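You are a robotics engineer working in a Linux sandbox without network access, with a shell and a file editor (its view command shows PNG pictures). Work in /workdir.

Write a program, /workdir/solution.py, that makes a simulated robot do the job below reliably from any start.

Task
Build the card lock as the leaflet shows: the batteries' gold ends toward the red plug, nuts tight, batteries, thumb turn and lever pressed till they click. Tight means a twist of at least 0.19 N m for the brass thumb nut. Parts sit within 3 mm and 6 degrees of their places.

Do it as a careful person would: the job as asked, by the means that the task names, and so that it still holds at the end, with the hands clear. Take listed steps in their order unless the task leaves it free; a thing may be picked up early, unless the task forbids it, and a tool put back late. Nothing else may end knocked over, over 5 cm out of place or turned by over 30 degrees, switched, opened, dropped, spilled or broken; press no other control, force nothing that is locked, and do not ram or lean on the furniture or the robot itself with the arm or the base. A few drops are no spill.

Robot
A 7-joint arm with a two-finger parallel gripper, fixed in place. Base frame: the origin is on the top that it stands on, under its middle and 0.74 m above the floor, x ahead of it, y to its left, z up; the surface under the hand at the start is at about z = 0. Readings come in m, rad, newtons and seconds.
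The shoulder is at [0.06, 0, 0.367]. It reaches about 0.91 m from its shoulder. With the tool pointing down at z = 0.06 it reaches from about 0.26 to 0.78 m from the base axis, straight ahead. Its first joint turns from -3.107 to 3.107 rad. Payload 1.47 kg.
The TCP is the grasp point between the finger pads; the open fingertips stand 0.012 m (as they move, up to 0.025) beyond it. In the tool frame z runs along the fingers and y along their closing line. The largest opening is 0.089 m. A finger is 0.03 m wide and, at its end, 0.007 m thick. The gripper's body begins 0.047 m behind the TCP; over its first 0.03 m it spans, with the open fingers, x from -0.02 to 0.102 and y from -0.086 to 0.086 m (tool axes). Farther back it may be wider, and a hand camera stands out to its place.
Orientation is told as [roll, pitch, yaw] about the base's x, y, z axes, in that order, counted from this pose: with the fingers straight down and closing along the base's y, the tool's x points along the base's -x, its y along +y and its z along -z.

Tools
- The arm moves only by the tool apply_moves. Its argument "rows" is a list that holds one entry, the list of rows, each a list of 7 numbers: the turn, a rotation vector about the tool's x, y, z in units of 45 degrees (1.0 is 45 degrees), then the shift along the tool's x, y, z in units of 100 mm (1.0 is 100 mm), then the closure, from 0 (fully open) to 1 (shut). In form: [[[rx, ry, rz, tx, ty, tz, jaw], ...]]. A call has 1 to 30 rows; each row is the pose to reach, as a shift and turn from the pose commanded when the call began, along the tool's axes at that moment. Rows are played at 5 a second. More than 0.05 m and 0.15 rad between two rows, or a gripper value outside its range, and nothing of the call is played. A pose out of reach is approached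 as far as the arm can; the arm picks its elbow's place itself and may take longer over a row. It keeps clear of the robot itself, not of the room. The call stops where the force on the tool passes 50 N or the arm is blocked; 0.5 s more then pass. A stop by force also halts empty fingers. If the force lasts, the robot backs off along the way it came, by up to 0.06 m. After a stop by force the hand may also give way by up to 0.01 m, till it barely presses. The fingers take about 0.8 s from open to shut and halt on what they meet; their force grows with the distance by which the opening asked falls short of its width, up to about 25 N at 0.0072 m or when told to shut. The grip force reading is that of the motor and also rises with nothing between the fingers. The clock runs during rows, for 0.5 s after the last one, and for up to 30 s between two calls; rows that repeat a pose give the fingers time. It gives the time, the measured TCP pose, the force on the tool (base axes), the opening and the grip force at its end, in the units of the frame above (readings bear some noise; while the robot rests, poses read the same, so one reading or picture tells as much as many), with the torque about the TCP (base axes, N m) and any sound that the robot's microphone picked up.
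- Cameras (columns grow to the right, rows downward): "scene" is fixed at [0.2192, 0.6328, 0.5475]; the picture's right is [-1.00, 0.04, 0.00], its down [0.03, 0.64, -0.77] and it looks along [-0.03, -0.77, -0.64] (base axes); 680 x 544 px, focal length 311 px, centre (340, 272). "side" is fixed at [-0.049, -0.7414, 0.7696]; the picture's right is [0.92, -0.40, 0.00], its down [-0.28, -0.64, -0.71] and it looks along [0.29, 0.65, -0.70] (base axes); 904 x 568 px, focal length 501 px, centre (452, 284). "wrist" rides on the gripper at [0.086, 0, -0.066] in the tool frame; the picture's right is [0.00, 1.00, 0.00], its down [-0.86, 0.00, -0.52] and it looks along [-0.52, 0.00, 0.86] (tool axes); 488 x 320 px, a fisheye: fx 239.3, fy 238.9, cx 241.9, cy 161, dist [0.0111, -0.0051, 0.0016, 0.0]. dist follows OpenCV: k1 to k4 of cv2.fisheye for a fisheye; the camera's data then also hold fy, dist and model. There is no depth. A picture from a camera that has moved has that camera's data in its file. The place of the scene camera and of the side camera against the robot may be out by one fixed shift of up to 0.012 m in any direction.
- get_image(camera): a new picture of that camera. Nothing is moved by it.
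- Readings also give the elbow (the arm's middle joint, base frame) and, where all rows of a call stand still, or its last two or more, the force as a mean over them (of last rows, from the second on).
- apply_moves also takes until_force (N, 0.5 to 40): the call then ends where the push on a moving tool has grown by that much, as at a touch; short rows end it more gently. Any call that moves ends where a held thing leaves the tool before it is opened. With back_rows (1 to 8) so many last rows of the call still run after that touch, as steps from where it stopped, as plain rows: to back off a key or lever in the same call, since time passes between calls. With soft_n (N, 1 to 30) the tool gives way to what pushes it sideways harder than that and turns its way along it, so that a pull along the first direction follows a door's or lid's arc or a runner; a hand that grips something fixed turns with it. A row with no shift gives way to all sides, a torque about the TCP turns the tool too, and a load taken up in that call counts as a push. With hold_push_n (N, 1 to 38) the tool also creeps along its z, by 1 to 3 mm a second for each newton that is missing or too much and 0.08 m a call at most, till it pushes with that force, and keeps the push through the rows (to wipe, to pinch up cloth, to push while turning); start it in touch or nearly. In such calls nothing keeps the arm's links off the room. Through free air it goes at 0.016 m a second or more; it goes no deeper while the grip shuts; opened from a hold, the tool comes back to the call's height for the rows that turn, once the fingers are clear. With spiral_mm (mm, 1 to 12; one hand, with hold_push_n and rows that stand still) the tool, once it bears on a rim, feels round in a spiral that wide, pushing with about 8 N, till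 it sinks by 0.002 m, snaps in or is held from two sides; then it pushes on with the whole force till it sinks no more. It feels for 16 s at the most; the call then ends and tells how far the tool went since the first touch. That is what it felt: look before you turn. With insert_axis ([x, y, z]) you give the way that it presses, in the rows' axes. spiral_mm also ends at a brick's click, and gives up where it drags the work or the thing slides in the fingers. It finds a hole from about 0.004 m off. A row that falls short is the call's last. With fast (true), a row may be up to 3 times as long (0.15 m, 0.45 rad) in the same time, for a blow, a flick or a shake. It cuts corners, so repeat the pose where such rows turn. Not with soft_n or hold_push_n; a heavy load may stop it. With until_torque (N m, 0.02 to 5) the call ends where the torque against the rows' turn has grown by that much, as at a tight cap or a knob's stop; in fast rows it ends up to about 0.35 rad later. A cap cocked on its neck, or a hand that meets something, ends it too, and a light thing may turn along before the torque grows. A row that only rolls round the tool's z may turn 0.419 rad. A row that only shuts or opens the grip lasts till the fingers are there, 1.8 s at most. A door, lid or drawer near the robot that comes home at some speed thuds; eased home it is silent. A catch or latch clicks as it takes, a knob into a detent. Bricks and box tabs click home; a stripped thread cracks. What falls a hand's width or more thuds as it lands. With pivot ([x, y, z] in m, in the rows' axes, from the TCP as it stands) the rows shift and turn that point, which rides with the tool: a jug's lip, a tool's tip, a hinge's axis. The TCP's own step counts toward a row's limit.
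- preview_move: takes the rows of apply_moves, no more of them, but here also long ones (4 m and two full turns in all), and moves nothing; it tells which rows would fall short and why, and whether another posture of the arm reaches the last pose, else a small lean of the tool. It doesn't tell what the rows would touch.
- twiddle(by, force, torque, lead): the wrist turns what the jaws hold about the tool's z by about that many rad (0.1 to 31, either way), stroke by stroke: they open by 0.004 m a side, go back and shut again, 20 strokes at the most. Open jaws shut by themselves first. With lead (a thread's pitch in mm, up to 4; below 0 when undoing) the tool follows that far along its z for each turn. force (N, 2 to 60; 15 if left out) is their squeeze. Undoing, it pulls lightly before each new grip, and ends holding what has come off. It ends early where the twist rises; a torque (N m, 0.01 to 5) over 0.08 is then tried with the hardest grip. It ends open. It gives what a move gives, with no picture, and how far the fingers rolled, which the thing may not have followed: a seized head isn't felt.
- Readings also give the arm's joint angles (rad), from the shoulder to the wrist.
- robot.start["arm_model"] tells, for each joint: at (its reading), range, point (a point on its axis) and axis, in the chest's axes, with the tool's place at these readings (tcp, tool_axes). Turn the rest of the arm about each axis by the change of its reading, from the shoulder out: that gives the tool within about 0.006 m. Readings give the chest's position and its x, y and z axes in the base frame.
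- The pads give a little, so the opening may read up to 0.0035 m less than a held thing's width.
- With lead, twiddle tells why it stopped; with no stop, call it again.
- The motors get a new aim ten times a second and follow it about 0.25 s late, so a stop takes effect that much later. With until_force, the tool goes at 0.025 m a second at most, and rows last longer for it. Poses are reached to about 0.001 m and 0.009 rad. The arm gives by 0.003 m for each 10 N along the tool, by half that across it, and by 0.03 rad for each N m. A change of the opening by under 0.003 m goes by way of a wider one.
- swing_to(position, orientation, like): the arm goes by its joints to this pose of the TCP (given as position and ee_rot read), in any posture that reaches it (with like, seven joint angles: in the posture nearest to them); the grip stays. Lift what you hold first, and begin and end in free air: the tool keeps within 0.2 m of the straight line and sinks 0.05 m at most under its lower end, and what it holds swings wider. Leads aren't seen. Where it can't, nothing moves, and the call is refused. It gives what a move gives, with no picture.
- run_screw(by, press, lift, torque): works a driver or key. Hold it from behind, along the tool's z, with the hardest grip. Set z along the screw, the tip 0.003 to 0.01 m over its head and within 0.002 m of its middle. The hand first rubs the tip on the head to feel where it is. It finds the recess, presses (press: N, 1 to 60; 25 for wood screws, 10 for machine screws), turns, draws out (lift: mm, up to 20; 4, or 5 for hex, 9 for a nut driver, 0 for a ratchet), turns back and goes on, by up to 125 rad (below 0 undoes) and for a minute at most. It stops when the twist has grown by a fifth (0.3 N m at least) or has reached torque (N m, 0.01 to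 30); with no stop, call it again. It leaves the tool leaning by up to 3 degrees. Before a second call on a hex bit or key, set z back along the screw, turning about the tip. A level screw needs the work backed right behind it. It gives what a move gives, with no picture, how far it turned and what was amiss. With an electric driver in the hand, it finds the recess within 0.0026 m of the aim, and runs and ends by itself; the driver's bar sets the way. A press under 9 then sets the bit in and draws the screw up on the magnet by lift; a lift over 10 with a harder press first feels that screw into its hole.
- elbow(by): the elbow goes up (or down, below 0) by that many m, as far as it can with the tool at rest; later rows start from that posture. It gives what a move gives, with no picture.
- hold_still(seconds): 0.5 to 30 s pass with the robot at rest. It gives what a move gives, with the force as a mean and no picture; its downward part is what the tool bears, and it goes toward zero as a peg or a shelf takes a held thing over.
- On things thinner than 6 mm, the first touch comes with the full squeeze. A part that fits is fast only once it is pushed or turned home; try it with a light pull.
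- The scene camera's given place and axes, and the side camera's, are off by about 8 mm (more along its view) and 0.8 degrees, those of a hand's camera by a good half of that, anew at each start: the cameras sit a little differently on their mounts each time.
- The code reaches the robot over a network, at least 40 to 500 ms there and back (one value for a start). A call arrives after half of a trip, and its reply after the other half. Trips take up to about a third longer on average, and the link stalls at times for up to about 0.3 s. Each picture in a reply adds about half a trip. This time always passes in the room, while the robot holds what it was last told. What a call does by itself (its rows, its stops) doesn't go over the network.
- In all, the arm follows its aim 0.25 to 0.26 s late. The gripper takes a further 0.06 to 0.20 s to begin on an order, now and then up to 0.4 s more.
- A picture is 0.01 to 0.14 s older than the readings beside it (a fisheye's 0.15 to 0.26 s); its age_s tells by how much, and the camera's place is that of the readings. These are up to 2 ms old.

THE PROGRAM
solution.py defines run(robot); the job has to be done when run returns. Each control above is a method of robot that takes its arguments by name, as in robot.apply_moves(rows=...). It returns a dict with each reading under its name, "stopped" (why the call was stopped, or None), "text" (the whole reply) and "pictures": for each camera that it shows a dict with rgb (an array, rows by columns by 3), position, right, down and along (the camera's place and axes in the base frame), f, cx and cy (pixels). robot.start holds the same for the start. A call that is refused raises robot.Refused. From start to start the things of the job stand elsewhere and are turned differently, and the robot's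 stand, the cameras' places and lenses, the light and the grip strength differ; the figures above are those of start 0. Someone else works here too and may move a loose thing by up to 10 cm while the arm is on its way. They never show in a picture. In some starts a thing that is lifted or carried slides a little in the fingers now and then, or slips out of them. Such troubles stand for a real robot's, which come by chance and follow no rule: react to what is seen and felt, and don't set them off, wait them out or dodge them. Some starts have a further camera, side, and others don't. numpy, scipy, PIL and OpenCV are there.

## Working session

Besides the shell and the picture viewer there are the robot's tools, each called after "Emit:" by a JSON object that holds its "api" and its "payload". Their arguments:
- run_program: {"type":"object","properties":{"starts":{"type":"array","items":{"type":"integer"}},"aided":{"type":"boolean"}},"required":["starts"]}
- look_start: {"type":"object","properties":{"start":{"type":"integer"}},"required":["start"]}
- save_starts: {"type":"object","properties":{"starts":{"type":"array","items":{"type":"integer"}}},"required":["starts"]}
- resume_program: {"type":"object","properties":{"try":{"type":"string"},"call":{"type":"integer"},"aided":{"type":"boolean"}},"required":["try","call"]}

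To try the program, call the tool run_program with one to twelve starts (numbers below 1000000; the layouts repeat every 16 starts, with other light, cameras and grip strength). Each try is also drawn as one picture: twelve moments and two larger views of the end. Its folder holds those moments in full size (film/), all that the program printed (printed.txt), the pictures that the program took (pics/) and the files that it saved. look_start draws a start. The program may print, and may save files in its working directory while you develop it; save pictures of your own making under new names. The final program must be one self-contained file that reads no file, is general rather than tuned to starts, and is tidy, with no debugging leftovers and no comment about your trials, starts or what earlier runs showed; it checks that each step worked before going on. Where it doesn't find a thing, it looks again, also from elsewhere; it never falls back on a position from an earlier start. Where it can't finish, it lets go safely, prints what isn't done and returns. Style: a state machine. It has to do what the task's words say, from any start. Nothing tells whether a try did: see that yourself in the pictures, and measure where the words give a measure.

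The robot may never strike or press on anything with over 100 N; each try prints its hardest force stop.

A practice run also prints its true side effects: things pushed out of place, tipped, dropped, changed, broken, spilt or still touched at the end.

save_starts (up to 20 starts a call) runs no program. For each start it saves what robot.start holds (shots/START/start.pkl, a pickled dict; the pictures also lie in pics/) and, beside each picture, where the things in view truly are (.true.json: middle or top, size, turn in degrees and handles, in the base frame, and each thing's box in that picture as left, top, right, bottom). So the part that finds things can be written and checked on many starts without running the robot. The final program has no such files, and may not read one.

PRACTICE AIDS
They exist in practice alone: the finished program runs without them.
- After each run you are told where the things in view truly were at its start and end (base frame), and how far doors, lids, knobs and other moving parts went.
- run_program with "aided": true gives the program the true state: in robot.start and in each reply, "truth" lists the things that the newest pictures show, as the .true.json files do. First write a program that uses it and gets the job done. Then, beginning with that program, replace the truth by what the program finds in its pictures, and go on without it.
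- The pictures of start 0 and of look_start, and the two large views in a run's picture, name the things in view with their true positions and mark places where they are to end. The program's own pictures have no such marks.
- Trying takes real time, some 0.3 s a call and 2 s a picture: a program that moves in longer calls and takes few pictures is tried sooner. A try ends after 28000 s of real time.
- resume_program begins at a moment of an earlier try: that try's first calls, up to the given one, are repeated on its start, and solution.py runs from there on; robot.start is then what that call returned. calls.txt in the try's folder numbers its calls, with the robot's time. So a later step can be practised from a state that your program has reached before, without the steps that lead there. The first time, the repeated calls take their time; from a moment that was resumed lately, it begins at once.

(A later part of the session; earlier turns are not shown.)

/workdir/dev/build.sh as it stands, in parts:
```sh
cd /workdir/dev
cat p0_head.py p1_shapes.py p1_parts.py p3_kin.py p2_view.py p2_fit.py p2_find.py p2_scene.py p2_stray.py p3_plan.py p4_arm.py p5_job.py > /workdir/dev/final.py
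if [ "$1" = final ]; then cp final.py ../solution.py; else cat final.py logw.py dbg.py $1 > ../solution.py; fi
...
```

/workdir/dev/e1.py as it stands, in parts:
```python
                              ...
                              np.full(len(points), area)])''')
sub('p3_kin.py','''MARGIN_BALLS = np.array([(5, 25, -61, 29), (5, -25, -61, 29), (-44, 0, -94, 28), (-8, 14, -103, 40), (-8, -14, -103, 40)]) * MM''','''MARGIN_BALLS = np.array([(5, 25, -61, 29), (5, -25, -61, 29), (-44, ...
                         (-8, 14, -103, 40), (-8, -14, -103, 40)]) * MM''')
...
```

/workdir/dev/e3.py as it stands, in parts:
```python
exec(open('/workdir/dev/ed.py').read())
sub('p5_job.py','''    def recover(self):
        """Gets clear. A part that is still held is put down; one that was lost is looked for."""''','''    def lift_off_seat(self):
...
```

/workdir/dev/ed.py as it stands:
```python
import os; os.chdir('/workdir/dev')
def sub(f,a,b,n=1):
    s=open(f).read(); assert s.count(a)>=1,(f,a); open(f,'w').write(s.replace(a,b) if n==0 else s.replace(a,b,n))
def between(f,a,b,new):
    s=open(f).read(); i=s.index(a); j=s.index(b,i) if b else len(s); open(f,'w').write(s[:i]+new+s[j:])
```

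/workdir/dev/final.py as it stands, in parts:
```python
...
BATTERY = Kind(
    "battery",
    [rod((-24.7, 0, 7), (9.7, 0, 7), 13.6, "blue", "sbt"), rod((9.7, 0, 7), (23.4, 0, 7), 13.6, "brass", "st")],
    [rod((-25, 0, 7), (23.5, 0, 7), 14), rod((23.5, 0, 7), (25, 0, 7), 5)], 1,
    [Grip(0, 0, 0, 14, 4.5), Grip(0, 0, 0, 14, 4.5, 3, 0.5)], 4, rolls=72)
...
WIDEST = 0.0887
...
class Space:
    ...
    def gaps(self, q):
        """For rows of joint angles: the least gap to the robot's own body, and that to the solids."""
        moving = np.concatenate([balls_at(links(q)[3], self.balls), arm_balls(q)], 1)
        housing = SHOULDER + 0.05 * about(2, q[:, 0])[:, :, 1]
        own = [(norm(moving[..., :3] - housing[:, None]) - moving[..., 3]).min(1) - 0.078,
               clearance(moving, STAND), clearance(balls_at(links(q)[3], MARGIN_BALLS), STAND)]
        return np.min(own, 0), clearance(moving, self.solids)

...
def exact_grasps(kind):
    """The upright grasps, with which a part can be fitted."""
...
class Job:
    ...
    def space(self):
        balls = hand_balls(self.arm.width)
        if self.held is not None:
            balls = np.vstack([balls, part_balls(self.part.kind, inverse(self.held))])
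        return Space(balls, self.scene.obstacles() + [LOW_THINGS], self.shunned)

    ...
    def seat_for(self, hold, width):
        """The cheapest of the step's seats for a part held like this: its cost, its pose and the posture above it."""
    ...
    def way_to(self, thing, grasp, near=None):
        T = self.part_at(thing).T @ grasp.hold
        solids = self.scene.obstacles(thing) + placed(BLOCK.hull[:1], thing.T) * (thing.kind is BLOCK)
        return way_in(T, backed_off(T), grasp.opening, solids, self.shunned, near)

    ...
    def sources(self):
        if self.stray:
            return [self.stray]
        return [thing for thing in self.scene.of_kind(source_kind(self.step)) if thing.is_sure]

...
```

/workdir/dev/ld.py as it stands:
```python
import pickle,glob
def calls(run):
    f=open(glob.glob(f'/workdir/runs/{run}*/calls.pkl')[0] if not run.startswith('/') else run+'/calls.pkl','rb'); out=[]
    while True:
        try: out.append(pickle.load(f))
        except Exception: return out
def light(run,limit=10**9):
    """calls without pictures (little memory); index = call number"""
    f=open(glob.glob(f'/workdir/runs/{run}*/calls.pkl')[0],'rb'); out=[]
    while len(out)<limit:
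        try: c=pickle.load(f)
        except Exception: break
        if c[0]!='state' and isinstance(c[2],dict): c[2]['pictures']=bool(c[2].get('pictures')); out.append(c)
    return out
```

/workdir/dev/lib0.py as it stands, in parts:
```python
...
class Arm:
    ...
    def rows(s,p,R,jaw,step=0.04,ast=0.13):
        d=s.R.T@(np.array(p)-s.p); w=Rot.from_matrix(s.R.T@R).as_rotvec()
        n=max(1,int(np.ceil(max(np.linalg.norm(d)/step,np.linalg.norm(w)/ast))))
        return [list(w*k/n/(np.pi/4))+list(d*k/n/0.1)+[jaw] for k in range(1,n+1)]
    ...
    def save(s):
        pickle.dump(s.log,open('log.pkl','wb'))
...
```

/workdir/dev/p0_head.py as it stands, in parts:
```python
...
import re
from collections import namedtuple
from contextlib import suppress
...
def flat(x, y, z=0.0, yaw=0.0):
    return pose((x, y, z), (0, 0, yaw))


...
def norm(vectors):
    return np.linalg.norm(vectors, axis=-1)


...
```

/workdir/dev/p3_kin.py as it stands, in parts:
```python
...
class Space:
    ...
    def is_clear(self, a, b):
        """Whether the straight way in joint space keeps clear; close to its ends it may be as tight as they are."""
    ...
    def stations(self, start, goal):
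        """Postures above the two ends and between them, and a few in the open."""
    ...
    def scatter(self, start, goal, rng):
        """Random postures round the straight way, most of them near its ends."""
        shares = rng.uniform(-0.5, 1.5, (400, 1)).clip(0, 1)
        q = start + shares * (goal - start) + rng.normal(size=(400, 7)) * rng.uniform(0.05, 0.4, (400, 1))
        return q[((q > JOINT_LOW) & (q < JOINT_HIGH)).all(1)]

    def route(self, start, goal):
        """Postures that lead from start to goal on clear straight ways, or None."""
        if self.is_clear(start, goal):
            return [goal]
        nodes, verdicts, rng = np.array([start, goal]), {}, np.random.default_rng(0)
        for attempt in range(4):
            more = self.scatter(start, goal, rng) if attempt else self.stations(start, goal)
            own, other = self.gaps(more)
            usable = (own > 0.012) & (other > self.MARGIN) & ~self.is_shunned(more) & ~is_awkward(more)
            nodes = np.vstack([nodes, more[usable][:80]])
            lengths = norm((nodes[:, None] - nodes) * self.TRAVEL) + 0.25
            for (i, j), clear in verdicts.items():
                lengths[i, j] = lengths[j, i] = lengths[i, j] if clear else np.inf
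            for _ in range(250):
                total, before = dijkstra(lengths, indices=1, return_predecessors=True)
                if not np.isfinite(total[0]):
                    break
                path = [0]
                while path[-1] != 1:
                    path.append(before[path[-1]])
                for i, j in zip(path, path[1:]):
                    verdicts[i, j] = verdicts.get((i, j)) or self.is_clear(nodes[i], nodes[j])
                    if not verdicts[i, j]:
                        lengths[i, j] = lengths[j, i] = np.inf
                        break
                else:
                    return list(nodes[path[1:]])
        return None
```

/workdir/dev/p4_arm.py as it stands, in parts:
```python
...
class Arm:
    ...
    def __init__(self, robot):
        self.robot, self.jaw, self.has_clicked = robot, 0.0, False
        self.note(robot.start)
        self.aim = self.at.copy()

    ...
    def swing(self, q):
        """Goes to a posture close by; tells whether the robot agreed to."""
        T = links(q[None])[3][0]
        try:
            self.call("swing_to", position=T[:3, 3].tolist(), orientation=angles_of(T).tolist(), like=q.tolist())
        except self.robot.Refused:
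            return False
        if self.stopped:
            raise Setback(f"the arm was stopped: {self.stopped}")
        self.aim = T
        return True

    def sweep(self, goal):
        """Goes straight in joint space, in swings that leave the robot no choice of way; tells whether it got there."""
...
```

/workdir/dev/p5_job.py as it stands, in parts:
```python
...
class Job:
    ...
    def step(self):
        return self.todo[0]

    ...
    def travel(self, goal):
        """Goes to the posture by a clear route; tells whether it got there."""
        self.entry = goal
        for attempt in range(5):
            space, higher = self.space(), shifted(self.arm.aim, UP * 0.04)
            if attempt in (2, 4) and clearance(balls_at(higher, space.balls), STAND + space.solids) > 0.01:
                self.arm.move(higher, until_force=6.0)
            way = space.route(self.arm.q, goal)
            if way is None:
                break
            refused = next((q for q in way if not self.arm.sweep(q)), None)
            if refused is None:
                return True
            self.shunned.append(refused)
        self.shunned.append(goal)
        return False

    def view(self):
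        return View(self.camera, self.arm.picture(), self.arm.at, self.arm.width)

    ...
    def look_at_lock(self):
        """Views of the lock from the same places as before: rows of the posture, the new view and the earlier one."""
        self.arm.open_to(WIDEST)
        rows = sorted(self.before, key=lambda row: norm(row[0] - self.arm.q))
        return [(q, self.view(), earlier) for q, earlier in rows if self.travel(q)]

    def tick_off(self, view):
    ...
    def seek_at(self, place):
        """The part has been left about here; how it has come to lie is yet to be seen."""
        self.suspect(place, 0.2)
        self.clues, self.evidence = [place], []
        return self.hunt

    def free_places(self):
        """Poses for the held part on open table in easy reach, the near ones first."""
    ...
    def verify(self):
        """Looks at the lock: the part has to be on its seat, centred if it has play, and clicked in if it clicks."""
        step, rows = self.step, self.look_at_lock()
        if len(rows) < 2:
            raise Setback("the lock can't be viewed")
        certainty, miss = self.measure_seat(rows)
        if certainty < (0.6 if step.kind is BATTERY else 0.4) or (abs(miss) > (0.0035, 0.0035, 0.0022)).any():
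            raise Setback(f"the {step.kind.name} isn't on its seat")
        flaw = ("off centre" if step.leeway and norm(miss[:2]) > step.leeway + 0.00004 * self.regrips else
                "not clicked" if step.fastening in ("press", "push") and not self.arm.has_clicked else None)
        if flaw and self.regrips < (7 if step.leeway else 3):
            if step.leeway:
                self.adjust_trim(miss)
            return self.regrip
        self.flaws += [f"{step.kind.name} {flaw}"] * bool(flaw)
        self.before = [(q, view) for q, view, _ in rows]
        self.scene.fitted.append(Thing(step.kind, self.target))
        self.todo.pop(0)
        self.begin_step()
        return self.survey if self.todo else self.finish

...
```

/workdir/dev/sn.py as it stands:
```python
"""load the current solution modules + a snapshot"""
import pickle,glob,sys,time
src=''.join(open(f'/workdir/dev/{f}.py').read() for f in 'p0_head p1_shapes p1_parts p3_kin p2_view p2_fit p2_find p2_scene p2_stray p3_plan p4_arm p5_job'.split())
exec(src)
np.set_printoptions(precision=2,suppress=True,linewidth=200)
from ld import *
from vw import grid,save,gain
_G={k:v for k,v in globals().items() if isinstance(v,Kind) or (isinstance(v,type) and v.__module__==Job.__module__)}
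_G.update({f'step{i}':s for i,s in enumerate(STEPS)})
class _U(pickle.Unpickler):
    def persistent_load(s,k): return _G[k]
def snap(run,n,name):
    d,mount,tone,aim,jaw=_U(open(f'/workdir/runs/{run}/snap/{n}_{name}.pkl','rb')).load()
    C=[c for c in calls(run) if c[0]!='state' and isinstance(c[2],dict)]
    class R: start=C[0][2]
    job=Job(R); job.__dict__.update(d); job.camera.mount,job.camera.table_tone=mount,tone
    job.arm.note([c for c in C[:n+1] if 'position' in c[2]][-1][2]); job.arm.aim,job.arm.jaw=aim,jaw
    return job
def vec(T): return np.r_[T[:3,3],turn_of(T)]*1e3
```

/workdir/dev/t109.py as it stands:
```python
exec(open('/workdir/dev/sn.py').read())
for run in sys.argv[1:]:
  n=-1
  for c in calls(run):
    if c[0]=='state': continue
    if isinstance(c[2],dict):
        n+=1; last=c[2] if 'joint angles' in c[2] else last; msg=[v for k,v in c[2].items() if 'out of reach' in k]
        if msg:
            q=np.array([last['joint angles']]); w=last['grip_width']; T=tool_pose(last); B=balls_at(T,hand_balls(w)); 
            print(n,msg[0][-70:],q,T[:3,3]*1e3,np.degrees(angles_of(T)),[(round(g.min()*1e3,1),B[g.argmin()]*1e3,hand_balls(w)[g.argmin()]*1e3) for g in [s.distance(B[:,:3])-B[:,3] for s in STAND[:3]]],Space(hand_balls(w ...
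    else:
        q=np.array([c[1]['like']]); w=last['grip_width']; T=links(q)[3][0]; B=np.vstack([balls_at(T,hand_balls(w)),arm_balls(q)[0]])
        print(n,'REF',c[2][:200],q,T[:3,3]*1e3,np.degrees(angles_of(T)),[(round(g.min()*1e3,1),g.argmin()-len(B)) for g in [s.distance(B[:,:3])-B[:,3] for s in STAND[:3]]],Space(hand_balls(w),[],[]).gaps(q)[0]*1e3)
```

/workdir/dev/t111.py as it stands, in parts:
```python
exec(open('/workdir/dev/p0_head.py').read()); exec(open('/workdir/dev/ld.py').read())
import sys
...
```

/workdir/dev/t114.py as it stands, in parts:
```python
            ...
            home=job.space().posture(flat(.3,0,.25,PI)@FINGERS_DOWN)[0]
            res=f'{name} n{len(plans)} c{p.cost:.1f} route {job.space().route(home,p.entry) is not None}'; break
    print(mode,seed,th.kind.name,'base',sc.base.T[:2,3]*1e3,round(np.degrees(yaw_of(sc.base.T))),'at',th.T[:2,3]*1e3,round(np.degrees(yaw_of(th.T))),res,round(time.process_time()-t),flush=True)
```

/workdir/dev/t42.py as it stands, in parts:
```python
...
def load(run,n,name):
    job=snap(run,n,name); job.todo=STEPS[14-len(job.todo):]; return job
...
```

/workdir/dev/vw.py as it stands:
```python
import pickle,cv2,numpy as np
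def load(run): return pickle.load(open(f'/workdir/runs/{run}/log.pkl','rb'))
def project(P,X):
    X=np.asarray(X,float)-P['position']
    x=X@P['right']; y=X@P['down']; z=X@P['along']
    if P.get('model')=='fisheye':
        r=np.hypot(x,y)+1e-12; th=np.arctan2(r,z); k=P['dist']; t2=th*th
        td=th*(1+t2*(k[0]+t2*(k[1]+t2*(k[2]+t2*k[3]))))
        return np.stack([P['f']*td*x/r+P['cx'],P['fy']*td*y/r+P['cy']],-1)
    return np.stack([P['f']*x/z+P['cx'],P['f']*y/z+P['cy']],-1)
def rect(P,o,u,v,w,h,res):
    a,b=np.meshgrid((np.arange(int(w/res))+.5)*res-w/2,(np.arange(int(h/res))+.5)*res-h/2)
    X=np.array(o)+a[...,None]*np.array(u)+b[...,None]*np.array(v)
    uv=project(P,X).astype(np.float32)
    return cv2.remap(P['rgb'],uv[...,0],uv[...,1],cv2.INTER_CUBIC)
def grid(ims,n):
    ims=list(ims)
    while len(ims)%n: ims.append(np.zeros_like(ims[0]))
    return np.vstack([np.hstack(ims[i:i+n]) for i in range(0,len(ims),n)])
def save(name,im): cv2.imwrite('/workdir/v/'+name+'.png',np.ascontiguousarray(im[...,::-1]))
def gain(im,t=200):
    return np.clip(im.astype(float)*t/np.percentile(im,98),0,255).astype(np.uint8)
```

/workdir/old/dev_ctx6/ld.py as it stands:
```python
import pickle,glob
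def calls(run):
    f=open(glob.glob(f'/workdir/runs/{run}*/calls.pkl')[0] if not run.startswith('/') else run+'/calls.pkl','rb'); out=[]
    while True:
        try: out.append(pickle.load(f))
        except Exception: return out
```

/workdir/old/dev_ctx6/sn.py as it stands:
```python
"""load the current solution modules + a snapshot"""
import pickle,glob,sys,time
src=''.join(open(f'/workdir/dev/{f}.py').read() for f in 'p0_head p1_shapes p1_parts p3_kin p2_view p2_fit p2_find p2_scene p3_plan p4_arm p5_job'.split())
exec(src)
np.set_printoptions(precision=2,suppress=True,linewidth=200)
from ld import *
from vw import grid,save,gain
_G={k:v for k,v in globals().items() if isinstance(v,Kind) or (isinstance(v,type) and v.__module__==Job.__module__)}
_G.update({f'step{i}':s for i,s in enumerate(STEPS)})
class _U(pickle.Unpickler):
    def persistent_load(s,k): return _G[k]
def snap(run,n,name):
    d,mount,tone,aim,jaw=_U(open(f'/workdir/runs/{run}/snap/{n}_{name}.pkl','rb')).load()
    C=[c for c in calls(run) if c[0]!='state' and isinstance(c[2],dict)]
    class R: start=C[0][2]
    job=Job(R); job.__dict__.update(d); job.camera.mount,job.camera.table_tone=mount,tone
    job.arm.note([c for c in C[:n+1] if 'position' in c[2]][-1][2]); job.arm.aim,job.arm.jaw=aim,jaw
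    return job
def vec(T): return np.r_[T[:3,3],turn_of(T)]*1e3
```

```bash
cd /workdir; for s in 216 217; do grep -B8 -A24 "isn't on its seat" runs/041_start$s/log.txt | cut -c1-170 | grep -v "^    #[0-9]* t[0-9]* z[0-9.]* F\[[^]]*\] w[0-9.]*  $"; echo; done; cd dev; cat > t115.py <<'E'
exec(open('/workdir/dev/sn.py').read())
job=snap('041_start213',400,'verify'); C=light('041_start213')
for n in range(376,407):
    nm,kw,r,tag,_=C[n]
    print(n,nm[:5],(np.array(r['position'])*1e3).round() if 'position' in r else r if isinstance(r,str) else '',np.array(r['joint angles']) if 'joint angles' in r else '')
print('before',[q for q,_ in job.before]); print('shunned',np.array(job.shunned))
job.arm.width=WIDEST; sp=job.space(); print(sp.gaps(job.arm.q[None]))
E
timeout 250 python3 t115.py
```

```text
#128 insert spindle t209 r295
    #129 t212 z95.2 F[-0.  0.  1.] w7.7 d[-0.  -0.  -0.1] r[ 0. -0.  7.] TOUCH 
#129 release spindle t212 r298
    #130 t213 z95.2 F[0. 0. 0.] w15.8 d[-0.  -0.  -0.1] r[ 0. -0.  7.]  
#132 verify spindle t217 r301
    seat 0.38 [-0.66 -0.08 -0.  ] click False
  SETBACK the spindle isn't on its seat
#142 recover spindle t228 r313
#142 begin_hunt spindle t228 r313
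#151 hunt spindle t237 r324
#154 hunt spindle t244 r329
#154 inspect spindle t244 r329
    found [1d v325 e33 c0.87 d0.00] [100.  -0.  71.] n 6 next [89d v366 e4 c0.42 d0.15] TRUE (0, array([-0.3, -0.3,  1.1]))
#167 regrip spindle t270 r370
#174 insert spindle t289 r380
    #175 t290 z97.0 F[-0.  0.  0.] w7.9 d[-0.4 -0.   1. ] r[-0. -3. -2.] TOUCH 
#175 release spindle t290 r381
    #176 t292 z96.9 F[ 0.  0. -1.] w16.4 d[-0.4  0.1  0.9] r[ 2. -3. -2.]  
#178 verify spindle t296 r384
    seat 0.44 [ 0.6   0.59 -0.  ] click False
#188 survey cam t306 r396
#188 choose cam t306 r396

    #685 t1580 z120.7 F[-1. -2.  0.] w15.9 d[-0.2  1.3 -4.2] r[0. 0. 1.] TOUCH 
#685 release lever t1580 r1770
    #686 t1584 z115.1 F[-2.  1.  2.] w15.9 d[  1.    5.1 -10.1] r[10. -2. -1.] TOUCH 
    #687 t1586 z115.2 F[0. 0. 0.] w24.1 d[  1.    5.2 -10.1] r[14. -3.  0.]  
#689 verify lever t1590 r1782
    seat 0.76 [ 0.92  0.92 -2.55] click False
  SETBACK the lever isn't on its seat
#699 recover lever t1604 r1798
#699 begin_hunt lever t1604 r1798
#708 hunt lever t1618 r1813
#711 hunt lever t1622 r1819
#711 inspect lever t1622 r1819
    found [6d v5341 e233 c0.92 d0.00] [100.  46.  95.] n 6 next [90d v3346 e-139 c0.24 d0.00] TRUE (7, array([-0.3,  0. ,  0.4]))
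#720 choose lever t1640 r1850
#722 approach lever t1669 r1889
    pinch w16 cost 0.6 lean [1. 7.] lands 0.0
#726 take lever t1676 r1893
#729 set_down lever t1680 r1899
    pinch w16 cost 0.6 lean [1. 7.] lands 0.0
    #732 t1688 z43.2 F[ 1.  0. -2.] w15.6 d[157.5  77.6 -72.6] r[  2.   4. 784.] TOUCH 
#735 hunt lever t1694 r1912
#735 inspect lever t1694 r1912
    found [0d v5421 e232 c0.89 d-0.30] [226. 109.  24.] n 3 next [43d v4831 e97 c0.63 d0.25] TRUE (0, array([ 1.4,  1.3, -0. ]))
#745 choose lever t1709 r1930
#747 approach lever t1718 r1937
#755 take lever t1729 r1948
#758 bring lever t1734 r1954
#760 align lever t1737 r1957
    inhand [ 0.5 -0.6  0.1] tilt 0
#762 lower lever t1738 r1960
#764 insert lever t1742 r1964

376 apply [161. 324.  50.] [ 1.33  0.33 -0.04  2.69  0.09  0.13 -0.37]
377 apply [161. 326.  89.] [ 1.36  0.17 -0.08  2.71  0.05  0.26 -0.34]
378 swing [203. 164. 160.] [ 1.13 -0.26 -0.25  2.82 -0.14  0.92  0.23]
379 swing [233.  21. 118.] [ 1.4   0.33 -1.2   2.68  0.34  1.09  0.47]
380 swing [379. -85. 267.] [ 1.66  0.91 -2.06  2.55  0.81  1.27  0.64]
381 swing [304. -43. 133.] [ 1.84  0.87 -1.78  2.92  1.24  0.97  0.5 ]
382 apply [304. -43. 173.] [ 1.94  0.99 -1.98  2.92  1.09  1.12  0.57]
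383 swing [287. -46. 137.] [ 1.92  0.92 -1.83  2.98  1.23  1.    0.51]
384 apply [287. -45. 178.] [ 2.    1.05 -2.04  2.96  1.06  1.17  0.58]
385 swing [281. -59. 137.] [ 1.87  1.09 -1.77  2.98  1.29  1.13  0.47]
386 swing [272. -56. 122.] [ 1.89  0.97 -1.73  3.01  1.33  0.99  0.47]
387 swing [261. -53. 107.] [ 1.89  1.06 -1.61  3.04  1.47  1.07  0.44]
388 hold_ [261. -53. 108.] [ 1.89  1.06 -1.62  3.04  1.47  1.07  0.44]
389 get_i  
390 apply [261. -54.  99.] [ 1.85  1.04 -1.56  3.03  1.51  1.04  0.42]
391 apply [261. -53.  96.] [ 1.84  1.04 -1.54  3.02  1.54  1.03  0.41]
392 apply [261. -53.  84.] [ 1.78  1.02 -1.46  3.01  1.6   1.01  0.37]
393 apply [261. -53.  84.] [ 1.78  1.02 -1.46  3.01  1.6   1.01  0.37]
394 hold_ [261. -53.  84.] [ 1.78  1.02 -1.46  3.01  1.6   1.01  0.37]
395 apply [261. -52. 135.] [ 1.93  1.37 -1.71  3.04  1.41  1.39  0.45]
396 apply [261. -52. 135.] [ 1.93  1.37 -1.71  3.04  1.41  1.39  0.45]
397 apply [261. -51. 114.] [ 1.9   1.43 -1.57  3.04  1.56  1.43  0.43]
398 apply [260. -55.  94.] [ 1.86  1.4  -1.45  3.03  1.67  1.39  0.4 ]
399 apply [262. -54.  89.] [ 1.86  1.38 -1.43  3.02  1.7   1.36  0.4 ]
400 apply [261. -54. 133.] [ 1.91  1.43 -1.68  3.03  1.44  1.44  0.44]
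401 apply [261. -54. 134.] [ 1.91  1.43 -1.69  3.03  1.43  1.44  0.44]
402 swing [358. -79. 294.] [ 1.54  1.22 -2.12  2.53  0.92  1.58  0.47]
403 swing [221. -36. 129.] [ 0.57  0.39 -0.93  2.56  0.41  1.31 -1.45]
404 swing [322. -28. 208.] [-0.06 -0.19 -0.12  2.59  0.09  1.13 -2.94]
405 hold_ [322. -28. 208.] [-0.06 -0.18 -0.12  2.59  0.09  1.13 -2.94]
406 get_i  
before [array([-0.46, -0.43,  0.01,  2.8 ,  0.01,  0.88, -0.02]), array([-1.07, -0.49, -0.07,  2.9 ,  0.52,  0.8 , -1.95]), array([-0.06, -0.19, -0.12,  2.59,  0.08,  1.13, -2.94])]
shunned [[ 1.92  0.85 -1.69  3.05  1.37  0.86  0.47]
 [ 1.92  0.85 -1.69  3.05  1.37  0.86  0.47]
 [ 1.92  0.85 -1.69  3.05  1.37  0.86  0.47]
 [ 1.92  0.85 -1.69  3.05  1.37  0.86  0.47]
 [ 1.92  0.85 -1.69  3.05  1.37  0.86  0.47]
 [ 1.92  0.85 -1.69  3.05  1.37  0.86  0.47]]
(array([0.04]), array([0.06]))
```

```bash
cd /workdir; python3 - <<'E'
import glob,re,collections,numpy as np
d=collections.defaultdict(list)
for f in glob.glob('runs/03[3-9]_*/log.txt')+glob.glob('runs/041_*/log.txt'):
    k=None
    for l in open(f):
        m=re.match(r'#\d+ verify (.*) t\d',l)
        if m:k=m[1]
        m=re.match(r'    seat (\S+)',l)
        if m:d[k].append(float(m[1]))
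for k,v in d.items(): print(k,len(v),sorted(v)[:6],np.median(v))
E
grep -h SETBACK runs/039_*/log.txt runs/041_*/log.txt | sort | uniq -c | sort -rn | cut -c1-120
cd dev; cat > t116.py <<'E'
exec(open('/workdir/dev/sn.py').read())
job=snap('041_start213',364,'choose')
for th in job.sources():
  for g in exact_grasps(BATTERY):
    c,seat,ab=job.seat_for(g.hold,g.width); e,ce=job.way_to(th,g,ab)
    print(th.T[:2,3]*1e3,g.cost,round(th.trust,2),'seat',round(c,2),ab,'pick',round(ce,2),e)
E
timeout 250 python3 t116.py
```

```text
motor unit 32 [0.8, 0.83, 0.85, 0.86, 0.87, 0.9] 0.945
spindle 32 [0.38, 0.44, 0.52, 0.52, 0.55, 0.55] 0.665
cam 31 [0.77, 0.87, 0.88, 0.88, 0.9, 0.91] 0.96
reader board 31 [0.83, 0.9, 0.9, 0.92, 0.93, 0.94] 0.99
battery holder 31 [0.69, 0.77, 0.78, 0.81, 0.81, 0.81] 0.88
battery 126 [0.03, 0.68, 0.8, 0.8, 0.8, 0.81] 0.9
cover 64 [0.88, 0.89, 0.89, 0.9, 0.91, 0.92] 1.04
nut 52 [0.93, 0.96, 0.98, 0.99, 0.99, 0.99] 1.025
thumb turn 32 [0.6, 0.66, 0.66, 0.69, 0.73, 0.73] 0.79
lever 27 [0.76, 0.88, 0.9, 0.9, 0.93, 0.93] 1.0
     15   SETBACK the part slipped out of the fingers
      8   SETBACK the battery doesn't go on
      4   SETBACK the lock can't be viewed
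      4   SETBACK no way to the nut
      2   SETBACK a pose was out of reach
      1   SETBACK the spindle isn't on its seat
      1   SETBACK the spindle doesn't go on
      1   SETBACK the lever isn't on its seat
      1   SETBACK no way to the battery
[ 161.72 -128.55] 0.0 1.64 seat 1.68 [-0.91  0.18  0.78  2.67  2.78 -0.37  1.76] pick inf None
[ 161.72 -128.55] 0.0 1.64 seat 1.68 [-0.91  0.18  0.78  2.67  2.78 -0.37 -1.38] pick inf None
[ 161.72 -128.55] 0.5 1.64 seat 1.68 [-0.91  0.18  0.78  2.67  2.78 -0.37  1.76] pick inf None
[ 161.72 -128.55] 0.5 1.64 seat 1.68 [-0.91  0.18  0.78  2.67  2.78 -0.37 -1.38] pick inf None
[160.4  325.54] 0.0 1.6 seat 1.68 [-0.91  0.18  0.78  2.67  2.78 -0.37  1.76] pick 1.28 [ 1.49  0.17 -0.19  2.71  0.12  0.27  2.74]
[160.4  325.54] 0.0 1.6 seat 1.68 [-0.91  0.18  0.78  2.67  2.78 -0.37 -1.38] pick 0.58 [ 1.32  0.17 -0.04  2.71  0.03  0.26 -0.33]
[160.4  325.54] 0.5 1.6 seat 1.68 [-0.91  0.18  0.78  2.67  2.78 -0.37  1.76] pick 1.28 [ 1.49  0.17 -0.19  2.71  0.12  0.27  2.74]
[160.4  325.54] 0.5 1.6 seat 1.68 [-0.91  0.18  0.78  2.67  2.78 -0.37 -1.38] pick 0.58 [ 1.32  0.17 -0.04  2.71  0.03  0.26 -0.33]
```

```bash
cd /workdir/dev; cat > e4.py <<'E'
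exec(open('/workdir/dev/ed.py').read())
sub('p3_kin.py','''    def route(self, start, goal):
        """Postures that lead from start to goal on clear straight ways, or None."""
        if self.is_clear(start, goal):
            return [goal]
        nodes, verdicts, rng = np.array([start, goal]), {}, np.random.default_rng(0)
        for attempt in range(4):
            more = self.scatter(start, goal, rng) if attempt else self.stations(start, goal)
''','''    def route(self, start, goal, trail):
        """Postures that lead from start to goal on clear straight ways, or None. The trail is the way the arm came."""
        if self.is_clear(start, goal):
            return [goal]
        nodes, verdicts, rng = np.array([start, goal]), {}, np.random.default_rng(0)
        for attempt in range(4):
            more = self.scatter(start, goal, rng) if attempt else np.vstack([*trail, self.stations(start, goal)])
''')
sub('p3_kin.py','more[usable][:80]','more[usable][:80 + len(trail)]')
sub('p4_arm.py','''        self.robot, self.jaw, self.has_clicked = robot, 0.0, False
''','''        self.robot, self.jaw, self.has_clicked = robot, 0.0, False
        self.trail = deque(maxlen=16)  # the postures last swung to
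''')
sub('p4_arm.py','''        self.aim = T
        return True
''','''        self.aim = T
        self.trail.append(q)
        return True
''')
sub('p0_head.py','import namedtuple','import deque, namedtuple')
sub('p5_job.py','space.route(self.arm.q, goal)','space.route(self.arm.q, goal, self.arm.trail)')
sub('p5_job.py','''        rows = sorted(self.before, key=lambda row: norm(row[0] - self.arm.q))
        return [(q, self.view(), earlier) for q, earlier in rows if self.travel(q)]
''','''        rows = {}
        for k, (q, earlier) in list(enumerate(sorted(self.before, key=lambda row: norm(row[0] - self.arm.q)))) * 2:
            if k not in rows and self.travel(q):
                rows[k] = (q, self.view(), earlier)
        return list(rows.values())
''')
sub('p5_job.py','''            return self.hunt
        T = flat(*guess.T''','''            return self.hunt
        self.followed = []
        T = flat(*guess.T''')
sub('p5_job.py','''        if certainty < (0.6 if step.kind is BATTERY else 0.4) or (abs(miss) > (0.0035, 0.0035, 0.0022)).any():
''','''        needed = (0.6 if step.kind is BATTERY else 0.4) - 0.06 * min(self.regrips, 2)
        if certainty < needed or (abs(miss) > (0.0035, 0.0035, 0.0022)).any():
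''')
E
python3 e4.py; sed -i 's/route(home,p.entry)/route(home,p.entry,[])/' t114.py; cat > t115.py <<'E'
exec(open('/workdir/dev/sn.py').read())
job=snap('041_start213',400,'verify'); C=light('041_start213')
trail=[np.array(kw['like']) for nm,kw,r,tag,_ in C[:401] if nm=='swing_to' and isinstance(r,dict)][-16:]
job.arm.width=WIDEST; sp=job.space()
print(len(sp.stations(job.arm.q,job.before[0][0])))
for q,_ in job.before:
    t=time.time(); w=sp.route(job.arm.q,q,trail); print(w,time.time()-t)
E
timeout 400 python3 t115.py
```

```text
66
[array([ 1.68,  0.89, -2.07,  2.55,  0.8 ,  1.25,  0.65]), array([-0.44, -0.43, -0.  ,  2.8 ,  0.  ,  0.88, -0.02]), array([-0.46, -0.43,  0.01,  2.8 ,  0.01,  0.88, -0.02])] 8.314425230026245
None 41.24069118499756
[array([ 1.68,  0.89, -2.07,  2.55,  0.8 ,  1.25,  0.65]), array([-0.06, -0.19, -0.12,  2.59,  0.08,  1.13, -2.94])] 1.9033925533294678
```

```bash
cd /workdir/dev; cat > e5.py <<'E'
exec(open('/workdir/dev/ed.py').read())
sub('p3_kin.py','''                        lengths[i, j] = lengths[j, i] = np.inf
                        break
''','''                        lengths[i, j] = lengths[j, i] = np.inf
                        lengths[[i, j]] += 0.1  # so that the search turns to other postures before long
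                        break
''')
E
python3 e5.py; cat >> t115.py <<'E'
for q,_ in job.before:
    t=time.time(); w=sp.route(job.arm.q,q,[]); print(w,time.time()-t)
E
timeout 400 python3 t115.py; python3 t109.py 041_start219 | cut -c1-230 | tail -14
```

```text
66
[array([ 1.54,  1.1 , -2.33,  2.31,  0.71,  1.72,  0.54]), array([-0.46, -0.43,  0.01,  2.8 ,  0.01,  0.88, -0.02])] 3.267930746078491
[array([ 1.54,  1.1 , -2.33,  2.31,  0.71,  1.72,  0.54]), array([-1.07, -0.49, -0.07,  2.9 ,  0.52,  0.8 , -1.95])] 3.970686912536621
[array([ 1.68,  0.89, -2.07,  2.55,  0.8 ,  1.25,  0.65]), array([-0.06, -0.19, -0.12,  2.59,  0.08,  1.13, -2.94])] 1.4817609786987305
[array([ 1.54,  1.1 , -2.33,  2.31,  0.71,  1.72,  0.54]), array([-0.46, -0.43,  0.01,  2.8 ,  0.01,  0.88, -0.02])] 2.9402780532836914
[array([ 1.54,  1.1 , -2.33,  2.31,  0.71,  1.72,  0.54]), array([-1.07, -0.49, -0.07,  2.9 ,  0.52,  0.8 , -1.95])] 3.1568386554718018
[array([ 1.54,  1.23, -2.12,  2.53,  0.92,  1.58,  0.47]), array([-0.06, -0.19, -0.12,  2.59,  0.08,  1.13, -2.94])] 1.3769927024841309
549 REF it found no way there; nothing moved [[ 1.82  0.82 -1.62  3.08  1.26  1.03 -0.65]] [191.39 -35.6   87.87] [ -0.32 -15.05 153.47] [(np.float64(24.1), np.int64(-64)), (np.float64(55.9), np.int64(-64)), (np.float64(22.2), np.
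549 REF it found no way there; nothing moved [[ 1.84  0.85 -1.72  3.05  1.16  1.08 -0.61]] [201.8  -37.68 102.02] [ -0.45 -15.12 153.39] [(np.float64(34.5), np.int64(-64)), (np.float64(68.0), np.int64(-64)), (np.float64(25.6), np.
551 REF it found no way there; nothing moved [[ 1.82  0.82 -1.62  3.08  1.26  1.03 -0.65]] [191.39 -35.6   87.87] [ -0.32 -15.05 153.47] [(np.float64(24.1), np.int64(-64)), (np.float64(55.9), np.int64(-64)), (np.float64(22.2), np.
551 REF it found no way there; nothing moved [[ 1.84  0.85 -1.72  3.06  1.16  1.08 -0.61]] [201.63 -37.51 102.14] [ -0.47 -15.14 153.4 ] [(np.float64(34.4), np.int64(-64)), (np.float64(67.8), np.int64(-64)), (np.float64(25.4), np.
564 REF it found no way there; nothing moved [[ 1.89  0.6  -1.7   3.08  1.06  0.82 -0.65]] [193.64 -32.6   87.63] [  0.03 -16.03 164.47] [(np.float64(28.2), np.int64(-64)), (np.float64(60.6), np.int64(-64)), (np.float64(19.3), np.
564 REF it found no way there; nothing moved [[ 1.92  0.68 -1.78  3.05  1.    0.92 -0.63]] [203.33 -35.36 101.33] [  0.04 -16.08 164.46] [(np.float64(37.9), np.int64(-64)), (np.float64(72.2), np.int64(-64)), (np.float64(23.6), np.
564 REF it found no way there; nothing moved [[ 1.89  0.6  -1.7   3.08  1.06  0.82 -0.65]] [193.64 -32.6   87.63] [  0.03 -16.03 164.47] [(np.float64(28.2), np.int64(-64)), (np.float64(60.6), np.int64(-64)), (np.float64(19.3), np.
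564 REF it found no way there; nothing moved [[ 1.92  0.68 -1.78  3.05  1.    0.92 -0.63]] [203.33 -35.36 101.33] [  0.04 -16.08 164.46] [(np.float64(37.9), np.int64(-64)), (np.float64(72.2), np.int64(-64)), (np.float64(23.6), np.
566 REF it found no way there; nothing moved [[ 1.89  0.6  -1.7   3.08  1.06  0.82 -0.65]] [193.64 -32.6   87.63] [  0.03 -16.03 164.47] [(np.float64(28.2), np.int64(-64)), (np.float64(60.6), np.int64(-64)), (np.float64(19.3), np.
566 REF it found no way there; nothing moved [[ 1.91  0.7  -1.76  3.05  1.02  0.94 -0.65]] [203.97 -35.43 101.4 ] [  0.04 -16.17 164.46] [(np.float64(38.5), np.int64(-64)), (np.float64(72.8), np.int64(-64)), (np.float64(25.7), np.
566 REF it found no way there; nothing moved [[ 1.89  0.6  -1.7   3.08  1.06  0.82 -0.65]] [193.64 -32.6   87.63] [  0.03 -16.03 164.47] [(np.float64(28.2), np.int64(-64)), (np.float64(60.6), np.int64(-64)), (np.float64(19.3), np.
566 REF it found no way there; nothing moved [[ 1.91  0.7  -1.76  3.05  1.02  0.94 -0.65]] [203.97 -35.43 101.4 ] [  0.04 -16.17 164.46] [(np.float64(38.5), np.int64(-64)), (np.float64(72.8), np.int64(-64)), (np.float64(25.7), np.
568 REF it found no way there; nothing moved [[ 1.89  0.6  -1.7   3.08  1.06  0.82 -0.65]] [193.64 -32.6   87.63] [  0.03 -16.03 164.47] [(np.float64(28.2), np.int64(-64)), (np.float64(60.6), np.int64(-64)), (np.float64(19.3), np.
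568 REF it found no way there; nothing moved [[ 1.91  0.71 -1.76  3.05  1.02  0.94 -0.65]] [203.86 -35.37 101.6 ] [  0.06 -16.19 164.44] [(np.float64(38.4), np.int64(-64)), (np.float64(72.7), np.int64(-64)), (np.float64(25.7), np.
```

```bash
cd /workdir/dev; cat > e6.py <<'E'
exec(open('/workdir/dev/ed.py').read())
sub('p3_kin.py','''    def route(self, start, goal, trail):
        """Postures that lead from start to goal on clear straight ways, or None. The trail is the way the arm came."""''','''    def route(self, start, goal):
        """Postures that lead from start to goal on clear straight ways, or None."""''')
sub('p3_kin.py','np.vstack([*trail, self.stations(start, goal)])','self.stations(start, goal)')
sub('p3_kin.py','[:80 + len(trail)]','[:80]')
sub('p4_arm.py','''        self.trail = deque(maxlen=16)  # the postures last swung to
''','')
sub('p4_arm.py','''        self.trail.append(q)
''','')
sub('p0_head.py','import deque, namedtuple','import namedtuple')
sub('p5_job.py','space.route(self.arm.q, goal, self.arm.trail)','space.route(self.arm.q, goal)')
E
python3 e6.py; sed -i 's/route(home,p.entry,\[\])/route(home,p.entry)/' t114.py; cat t109.py ld.py; ls ../runs/041_start219 ../runs/039_start160
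```

```text
exec(open('/workdir/dev/sn.py').read())
for run in sys.argv[1:]:
  n=-1
  for c in calls(run):
    if c[0]=='state': continue
    if isinstance(c[2],dict):
        n+=1; last=c[2] if 'joint angles' in c[2] else last; msg=[v for k,v in c[2].items() if 'out of reach' in k]
        if msg:
            q=np.array([last['joint angles']]); w=last['grip_width']; T=tool_pose(last); B=balls_at(T,hand_balls(w)); 
            print(n,msg[0][-70:],q,T[:3,3]*1e3,np.degrees(angles_of(T)),[(round(g.min()*1e3,1),B[g.argmin()]*1e3,hand_balls(w)[g.argmin()]*1e3) for g in [s.distance(B[:,:3])-B[:,3] for s in STAND[:3]]],Space(hand_balls(w),[],[]).gaps(q)[0]*1e3)
    else:
        q=np.array([c[1]['like']]); w=last['grip_width']; T=links(q)[3][0]; B=np.vstack([balls_at(T,hand_balls(w)),arm_balls(q)[0]])
        print(n,'REF',c[2][:200],q,T[:3,3]*1e3,np.degrees(angles_of(T)),[(round(g.min()*1e3,1),g.argmin()-len(B)) for g in [s.distance(B[:,:3])-B[:,3] for s in STAND[:3]]],Space(hand_balls(w),[],[]).gaps(q)[0]*1e3)
import pickle,glob
def calls(run):
    f=open(glob.glob(f'/workdir/runs/{run}*/calls.pkl')[0] if not run.startswith('/') else run+'/calls.pkl','rb'); out=[]
    while True:
        try: out.append(pickle.load(f))
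        except Exception: return out
def light(run,limit=10**9):
    """calls without pictures (little memory); index = call number"""
    f=open(glob.glob(f'/workdir/runs/{run}*/calls.pkl')[0],'rb'); out=[]
    while len(out)<limit:
        try: c=pickle.load(f)
        except Exception: break
        if c[0]!='state' and isinstance(c[2],dict): c[2]['pictures']=bool(c[2].get('pictures')); out.append(c)
    return out
../runs/039_start160:
calls.pkl
calls.txt
film
film.png
log.txt
pics
printed.txt
snap
solution.py

../runs/041_start219:
calls.pkl
calls.txt
film
film.png
log.txt
pics
printed.txt
snap
solution.py
```

```bash
cd /workdir/dev; cat > t117.py <<'E'
import pickle,glob,numpy as np
rows=[]
for f in sorted(glob.glob('/workdir/runs/03[4-9]_*/calls.pkl')+glob.glob('/workdir/runs/041_*/calls.pkl')):
    h=open(f,'rb'); last=None; s=int(f.split('start')[1].split('/')[0])
    while True:
        try: c=pickle.load(h)
        except Exception: break
        if c[0]=='swing_to' and last is not None:
            ok=isinstance(c[2],dict); rows.append([s,ok,*c[1]['like'],*last,*(c[2]['joint angles'] if ok else last)])
        if c[0]!='state' and isinstance(c[2],dict) and 'joint angles' in c[2]: last=c[2]['joint angles']
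R=np.array(rows,float); np.save('swings.npy',R); print(R.shape,(R[:,1]==0).sum())
E
timeout 550 python3 t117.py; python3 - <<'E'
import numpy as np
np.set_printoptions(precision=2,suppress=True,linewidth=200)
R=np.load('/workdir/dev/swings.npy'); bad=R[R[:,1]==0]; good=R[R[:,1]==1]
keep=[]
for b in bad:
    if all(abs(b[2:8]-k[2:8]).max()>.15 for k in keep): keep.append(b)
for b in sorted(keep,key=lambda b:b[5]): print(int(b[0]),b[2:9],'ok near',(abs(good[:,2:8]-b[2:8]).max(1)<.15).sum())
for lo,hi in((2.8,2.9),(2.9,2.95),(2.95,3),(3,3.03),(3.03,3.06),(3.06,3.2)):
    m=(R[:,5]>=lo)&(R[:,5]<hi); print(lo,hi,m.sum(),(R[m,1]==0).sum())
E
```

```text
(5270, 23) 477
162 [-1.7   0.96  0.91  1.52  1.17  0.01 -1.83] ok near 0
162 [-1.75  1.01  0.99  1.56  0.97 -0.04 -1.69] ok near 0
146 [-0.38  0.72 -0.9   1.65 -1.03 -0.14  1.33] ok near 0
162 [-1.58  0.8   0.89  1.74  1.05 -0.07 -1.52] ok near 0
162 [-1.58  0.58  0.82  1.76  1.    0.23 -1.4 ] ok near 0
146 [-0.39  0.68 -0.87  1.86 -1.14 -0.08  1.38] ok near 0
146 [-0.28  0.94 -0.97  1.93 -0.8  -0.21  1.24] ok near 0
146 [-0.34  0.68 -0.88  1.95 -0.94 -0.04  1.19] ok near 0
162 [-1.66  0.69  0.8   2.03  1.09  0.02 -1.48] ok near 0
162 [-1.79  0.29  0.88  2.05  0.89  0.12 -1.06] ok near 0
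162 [-1.51  0.51  0.55  2.11  1.08  0.18 -1.41] ok near 0
162 [-1.67  0.56  0.71  2.14  0.87  0.11 -1.27] ok near 0
162 [-1.62  0.31  0.65  2.17  0.89  0.27 -1.17] ok near 0
146 [-0.27  0.55 -0.78  2.18 -1.    0.08  1.07] ok near 0
162 [-1.58  0.54  0.6   2.2   0.7   0.15 -1.07] ok near 0
162 [-2.12  0.43  1.24  2.24  1.32 -0.26 -1.7 ] ok near 0
160 [ 1.41  0.52 -1.2   2.25 -1.63 -0.4  -1.83] ok near 1
165 [ 0.65  0.31 -0.49  2.29 -1.68 -0.22  0.56] ok near 0
165 [ 0.68  0.29 -0.59  2.29 -1.98 -0.34  0.74] ok near 1
160 [ 1.56  0.51 -1.43  2.29 -1.91 -0.58 -1.87] ok near 1
146 [ 0.09  0.4  -1.11  2.29 -1.49 -0.15  1.3 ] ok near 0
162 [-1.95 -0.07  0.92  2.29  0.86  0.26 -0.96] ok near 0
165 [ 0.71  0.27 -0.69  2.29 -2.27 -0.47  0.92] ok near 0
165 [ 0.75  0.25 -0.78  2.3  -2.57 -0.59  1.1 ] ok near 0
165 [ 0.78  0.23 -0.88  2.3  -2.87 -0.71  1.27] ok near 1
213 [-0.88  0.37  0.76  2.31  2.69 -0.61  1.8 ] ok near 10
160 [ 1.71  0.5  -1.65  2.33 -2.2  -0.76 -1.91] ok near 0
213 [-0.92  0.35  0.67  2.36  2.4  -0.51  1.79] ok near 0
160 [ 1.93  0.48 -2.    2.4  -2.62 -1.02 -1.97] ok near 1
213 [-0.96  0.32  0.58  2.4   2.1  -0.41  1.78] ok near 6
169 [-1.22  0.05 -0.35  2.41 -0.57  0.67  2.15] ok near 0
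213 [-1.01  0.3   0.49  2.45  1.81 -0.31  1.77] ok near 10
171 [-0.72  0.21  0.03  2.46 -0.23  0.66  0.07] ok near 3
162 [-2.25  0.25  1.13  2.48  1.12 -0.02 -1.41] ok near 0
171 [-0.46  0.27 -0.21  2.49 -0.67  0.38  0.56] ok near 0
213 [-0.96  0.23  0.75  2.49  2.67 -0.47  1.69] ok near 3
162 [-2.02  0.16  1.1   2.49  1.41 -0.24 -1.74] ok near 0
213 [-1.27  0.26  0.3   2.49  1.04  0.04  1.7 ] ok near 4
213 [-1.39  0.28  0.08  2.49  0.3   0.27  1.69] ok near 1
213 [-1.05  0.28  0.39  2.49  1.52 -0.22  1.76] ok near 4
178 [-2.53 -0.11 -0.77  2.49 -0.23  1.12 -0.19] ok near 2
146 [-0.33  0.11 -0.8   2.5  -1.18  0.16  0.98] ok near 0
146 [-0.54  0.27 -0.63  2.5  -1.31 -0.09  1.13] ok near 0
171 [-0.28  0.31 -0.36  2.5  -0.96  0.19  0.89] ok near 0
218 [ 0.77  0.22 -0.41  2.52 -1.66 -0.1  -1.86] ok near 1
226 [ 1.52  0.4  -0.71  2.52 -0.99 -0.36  2.42] ok near 1
169 [-1.46  0.11 -0.24  2.52 -0.74  0.4   2.33] ok near 0
171 [-0.11  0.35 -0.51  2.52 -1.26  0.01  1.21] ok near 1
166 [ 0.72  0.1  -0.07  2.53 -0.31  0.36  2.15] ok near 3
218 [ 0.71  0.2  -0.5   2.53 -1.95 -0.18 -1.9 ] ok near 0
146 [ 0.06  0.23 -1.21  2.53 -1.23  0.    1.03] ok near 0
213 [-1.22  0.23  0.32  2.54  1.2  -0.03  1.68] ok near 7
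165 [-0.76  0.02  0.71  2.54  2.95 -0.38 -2.22] ok near 1
218 [ 0.65  0.17 -0.59  2.55 -2.24 -0.27 -1.94] ok near 1
213 [-1.05  0.01  0.38  2.55  2.97 -0.38  0.68] ok near 2
226 [ 0.36  0.43 -1.24  2.56 -2.34 -0.59  0.02] ok near 1
213 [-1.3   0.23  0.19  2.56  0.75  0.11  1.69] ok near 1
146 [-0.6   0.26 -0.59  2.56 -0.82  0.15  0.68] ok near 0
162 [-1.82  0.33  0.67  2.56  1.02 -0.09 -1.33] ok near 0
217 [ 0.66 -0.24 -0.91  2.56  0.98 -0.31  0.51] ok near 1
218 [ 0.6   0.15 -0.68  2.56 -2.52 -0.35 -1.98] ok near 0
213 [-1.34  0.23  0.11  2.57  0.46  0.2   1.69] ok near 7
166 [ 0.92  0.17 -0.33  2.57 -0.6   0.19  2.24] ok near 0
165 [-0.57  0.03  0.63  2.57  2.66 -0.32 -2.05] ok near 1
162 [-2.   -0.15  0.8   2.58  0.78  0.24 -0.96] ok near 0
213 [-1.42  0.23 -0.02  2.58  0.01  0.33  1.69] ok near 17
162 [-1.65  0.25  0.8   2.59  1.42 -0.19 -1.76] ok near 0
218 [ 0.51  0.12 -0.81  2.59 -2.95 -0.48 -2.04] ok near 1
212 [-1.02  0.13  0.86  2.59  2.93 -0.48 -1.55] ok near 13
226 [ 0.49  0.39 -1.08  2.59 -2.05 -0.49  0.09] ok near 1
213 [-1.08  0.02  0.3   2.59  2.53 -0.29  0.83] ok near 1
165 [-0.39  0.04  0.56  2.59  2.36 -0.26 -1.87] ok near 1
212 [ 1.16  0.03 -0.51  2.6  -0.32  0.41  2.22] ok near 1
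212 [ 1.51  0.42 -1.11  2.62 -1.22 -0.31  2.57] ok near 3
165 [-0.2   0.05  0.49  2.62  2.07 -0.2  -1.7 ] ok near 0
213 [-1.1   0.03  0.25  2.62  2.24 -0.23  0.93] ok near 1
226 [ 0.62  0.36 -0.92  2.62 -1.76 -0.39  0.17] ok near 1
212 [-0.7   0.13  0.61  2.64  2.05 -0.26 -1.07] ok near 0
165 [-0.01  0.06  0.41  2.65  1.78 -0.14 -1.53] ok near 1
213 [-1.12  0.04  0.2   2.65  1.95 -0.17  1.04] ok near 0
212 [-0.59  0.13  0.52  2.65  1.76 -0.19 -0.91] ok near 0
163 [-0.54  0.05  0.92  2.65  0.59  0.23  1.2 ] ok near 1
213 [ 1.47  0.45 -1.37  2.66  0.44  1.12  0.48] ok near 3
226 [ 0.75  0.32 -0.77  2.66 -1.46 -0.3   0.25] ok near 1
213 [-1.2   0.17  0.23  2.66  0.91 -0.04  1.75] ok near 2
163 [-0.62  0.14  1.01  2.66  0.89  0.06  1.13] ok near 1
161 [-0.56  0.04  0.61  2.66  2.04 -0.07 -1.02] ok near 1
161 [-0.7   0.1   0.69  2.67  2.33 -0.19 -1.15] ok near 1
178 [ 0.26  0.05 -1.02  2.67 -2.83 -0.39  0.72] ok near 2
169 [-1.11  0.14  0.73  2.67  2.65 -0.31 -1.57] ok near 4
161 [-0.85  0.15  0.76  2.67  2.62 -0.31 -1.28] ok near 3
178 [ 1.83  0.36 -0.87  2.67 -1.29 -0.32  1.65] ok near 2
213 [-1.14  0.05  0.15  2.67  1.66 -0.1   1.14] ok near 1
169 [-1.01  0.06  0.69  2.68  2.35 -0.19 -1.39] ok near 0
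169 [-0.91 -0.02  0.66  2.69  2.05 -0.07 -1.21] ok near 1
217 [ 0.95 -0.39 -1.06  2.69  1.14 -0.47  0.56] ok near 2
213 [-1.31  0.04  0.28  2.69  1.48 -0.07  1.21] ok near 0
146 [ 0.05  0.16 -0.98  2.7  -1.58 -0.08  1.2 ] ok near 0
213 [-1.46  0.14  0.11  2.71  0.27  0.17  1.67] ok near 0
178 [ 1.67  0.2  -0.33  2.72 -0.57  0.11  0.76] ok near 1
213 [-1.26  0.13  0.14  2.72  0.61  0.05  1.74] ok near 4
213 [-1.32  0.04  0.21  2.72  1.19 -0.01  1.31] ok near 1
214 [ 1.09 -0.04 -0.44  2.73 -0.54  0.26  1.97] ok near 2
169 [-1.37  0.5   1.36  2.73  1.85 -0.56 -0.73] ok near 0
217 [ 0.81  0.5  -1.11  2.73 -1.37 -0.44 -0.24] ok near 2
178 [ 1.6   0.14 -0.11  2.73 -0.28  0.28  0.41] ok near 1
218 [ 1.15  0.05 -0.61  2.74 -0.99  0.16  1.12] ok near 1
169 [ 0.61  0.59 -1.26  2.74 -1.52 -0.57 -0.45] ok near 0
178 [ 0.5  -0.03 -1.1   2.74 -2.55 -0.25  1.02] ok near 0
218 [ 1.06 -0.04 -0.45  2.74 -0.7   0.35  0.8 ] ok near 0
169 [ 1.19 -0.51 -1.19  2.74  1.35 -0.57  0.51] ok near 1
169 [-1.09  0.39  1.2   2.75  1.64 -0.41 -0.68] ok near 0
218 [ 0.97 -0.14 -0.29  2.75 -0.42  0.54  0.47] ok near 1
178 [1.54 0.08 0.11 2.75 0.01 0.46 0.05] ok near 3
213 [-1.53  0.12  0.03  2.76 -0.01  0.26  1.66] ok near 13
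213 [-1.31  0.1   0.05  2.78  0.31  0.14  1.74] ok near 1
178 [ 0.47  0.47 -1.12  2.79 -1.35 -0.45 -0.44] ok near 6
178 [ 0.74 -0.12 -1.17  2.81 -2.26 -0.1   1.32] ok near 2
169 [ 0.9   0.59 -1.32  2.81 -1.53 -0.57 -0.1 ] ok near 0
169 [-1.71  0.58  1.57  2.83  2.02 -0.68 -0.68] ok near 4
217 [ 1.14 -0.2  -0.77  2.83  1.14 -0.19 -0.49] ok near 2
213 [-1.36  0.07 -0.04  2.84  0.01  0.24  1.73] ok near 25
169 [ 1.42 -0.68 -1.26  2.86  1.64 -0.73  0.45] ok near 1
169 [-1.52  0.31  1.39  2.86  2.18 -0.38 -0.79] ok near 3
130 [-1.53 -0.66  0.05  2.87  0.36  1.06 -2.11] ok near 4
217 [ 1.23 -0.3  -0.97  2.89  1.43 -0.32 -0.47] ok near 2
169 [-1.61  0.44  1.5   2.9   1.98 -0.48 -0.58] ok near 0
226 [ 1.4  -0.86 -1.37  2.94  1.93 -0.92  0.89] ok near 1
169 [-1.67  0.7   1.53  2.94  1.76 -0.71 -0.4 ] ok near 0
169 [ 1.66 -0.84 -1.33  2.98  1.94 -0.89  0.4 ] ok near 2
169 [ 1.04 -0.37 -0.98  2.98  1.43 -0.35 -0.11] ok near 1
169 [ 1.23 -0.44 -1.18  2.98  1.72 -0.46 -0.27] ok near 2
169 [ 1.42 -0.52 -1.38  2.99  2.   -0.57 -0.44] ok near 2
213 [ 1.92  0.85 -1.69  3.05  1.37  0.86  0.47] ok near 3
171 [ 1.73  0.73 -1.62  3.05  1.17  0.98 -0.58] ok near 3
226 [ 1.59  0.86 -1.79  3.05  1.05  1.23 -1.38] ok near 1
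171 [ 1.88  0.93 -1.82  3.06  1.07  1.2  -0.54] ok near 5
219 [ 1.89  0.6  -1.7   3.08  1.06  0.82 -0.65] ok near 0
135 [ 2.11  0.54 -1.74  3.09  1.04  0.8  -0.51] ok near 0
2.8 2.9 1178 47
2.9 2.95 277 19
2.95 3 264 13
3 3.03 97 0
3.03 3.06 85 34
3.06 3.2 122 18
```

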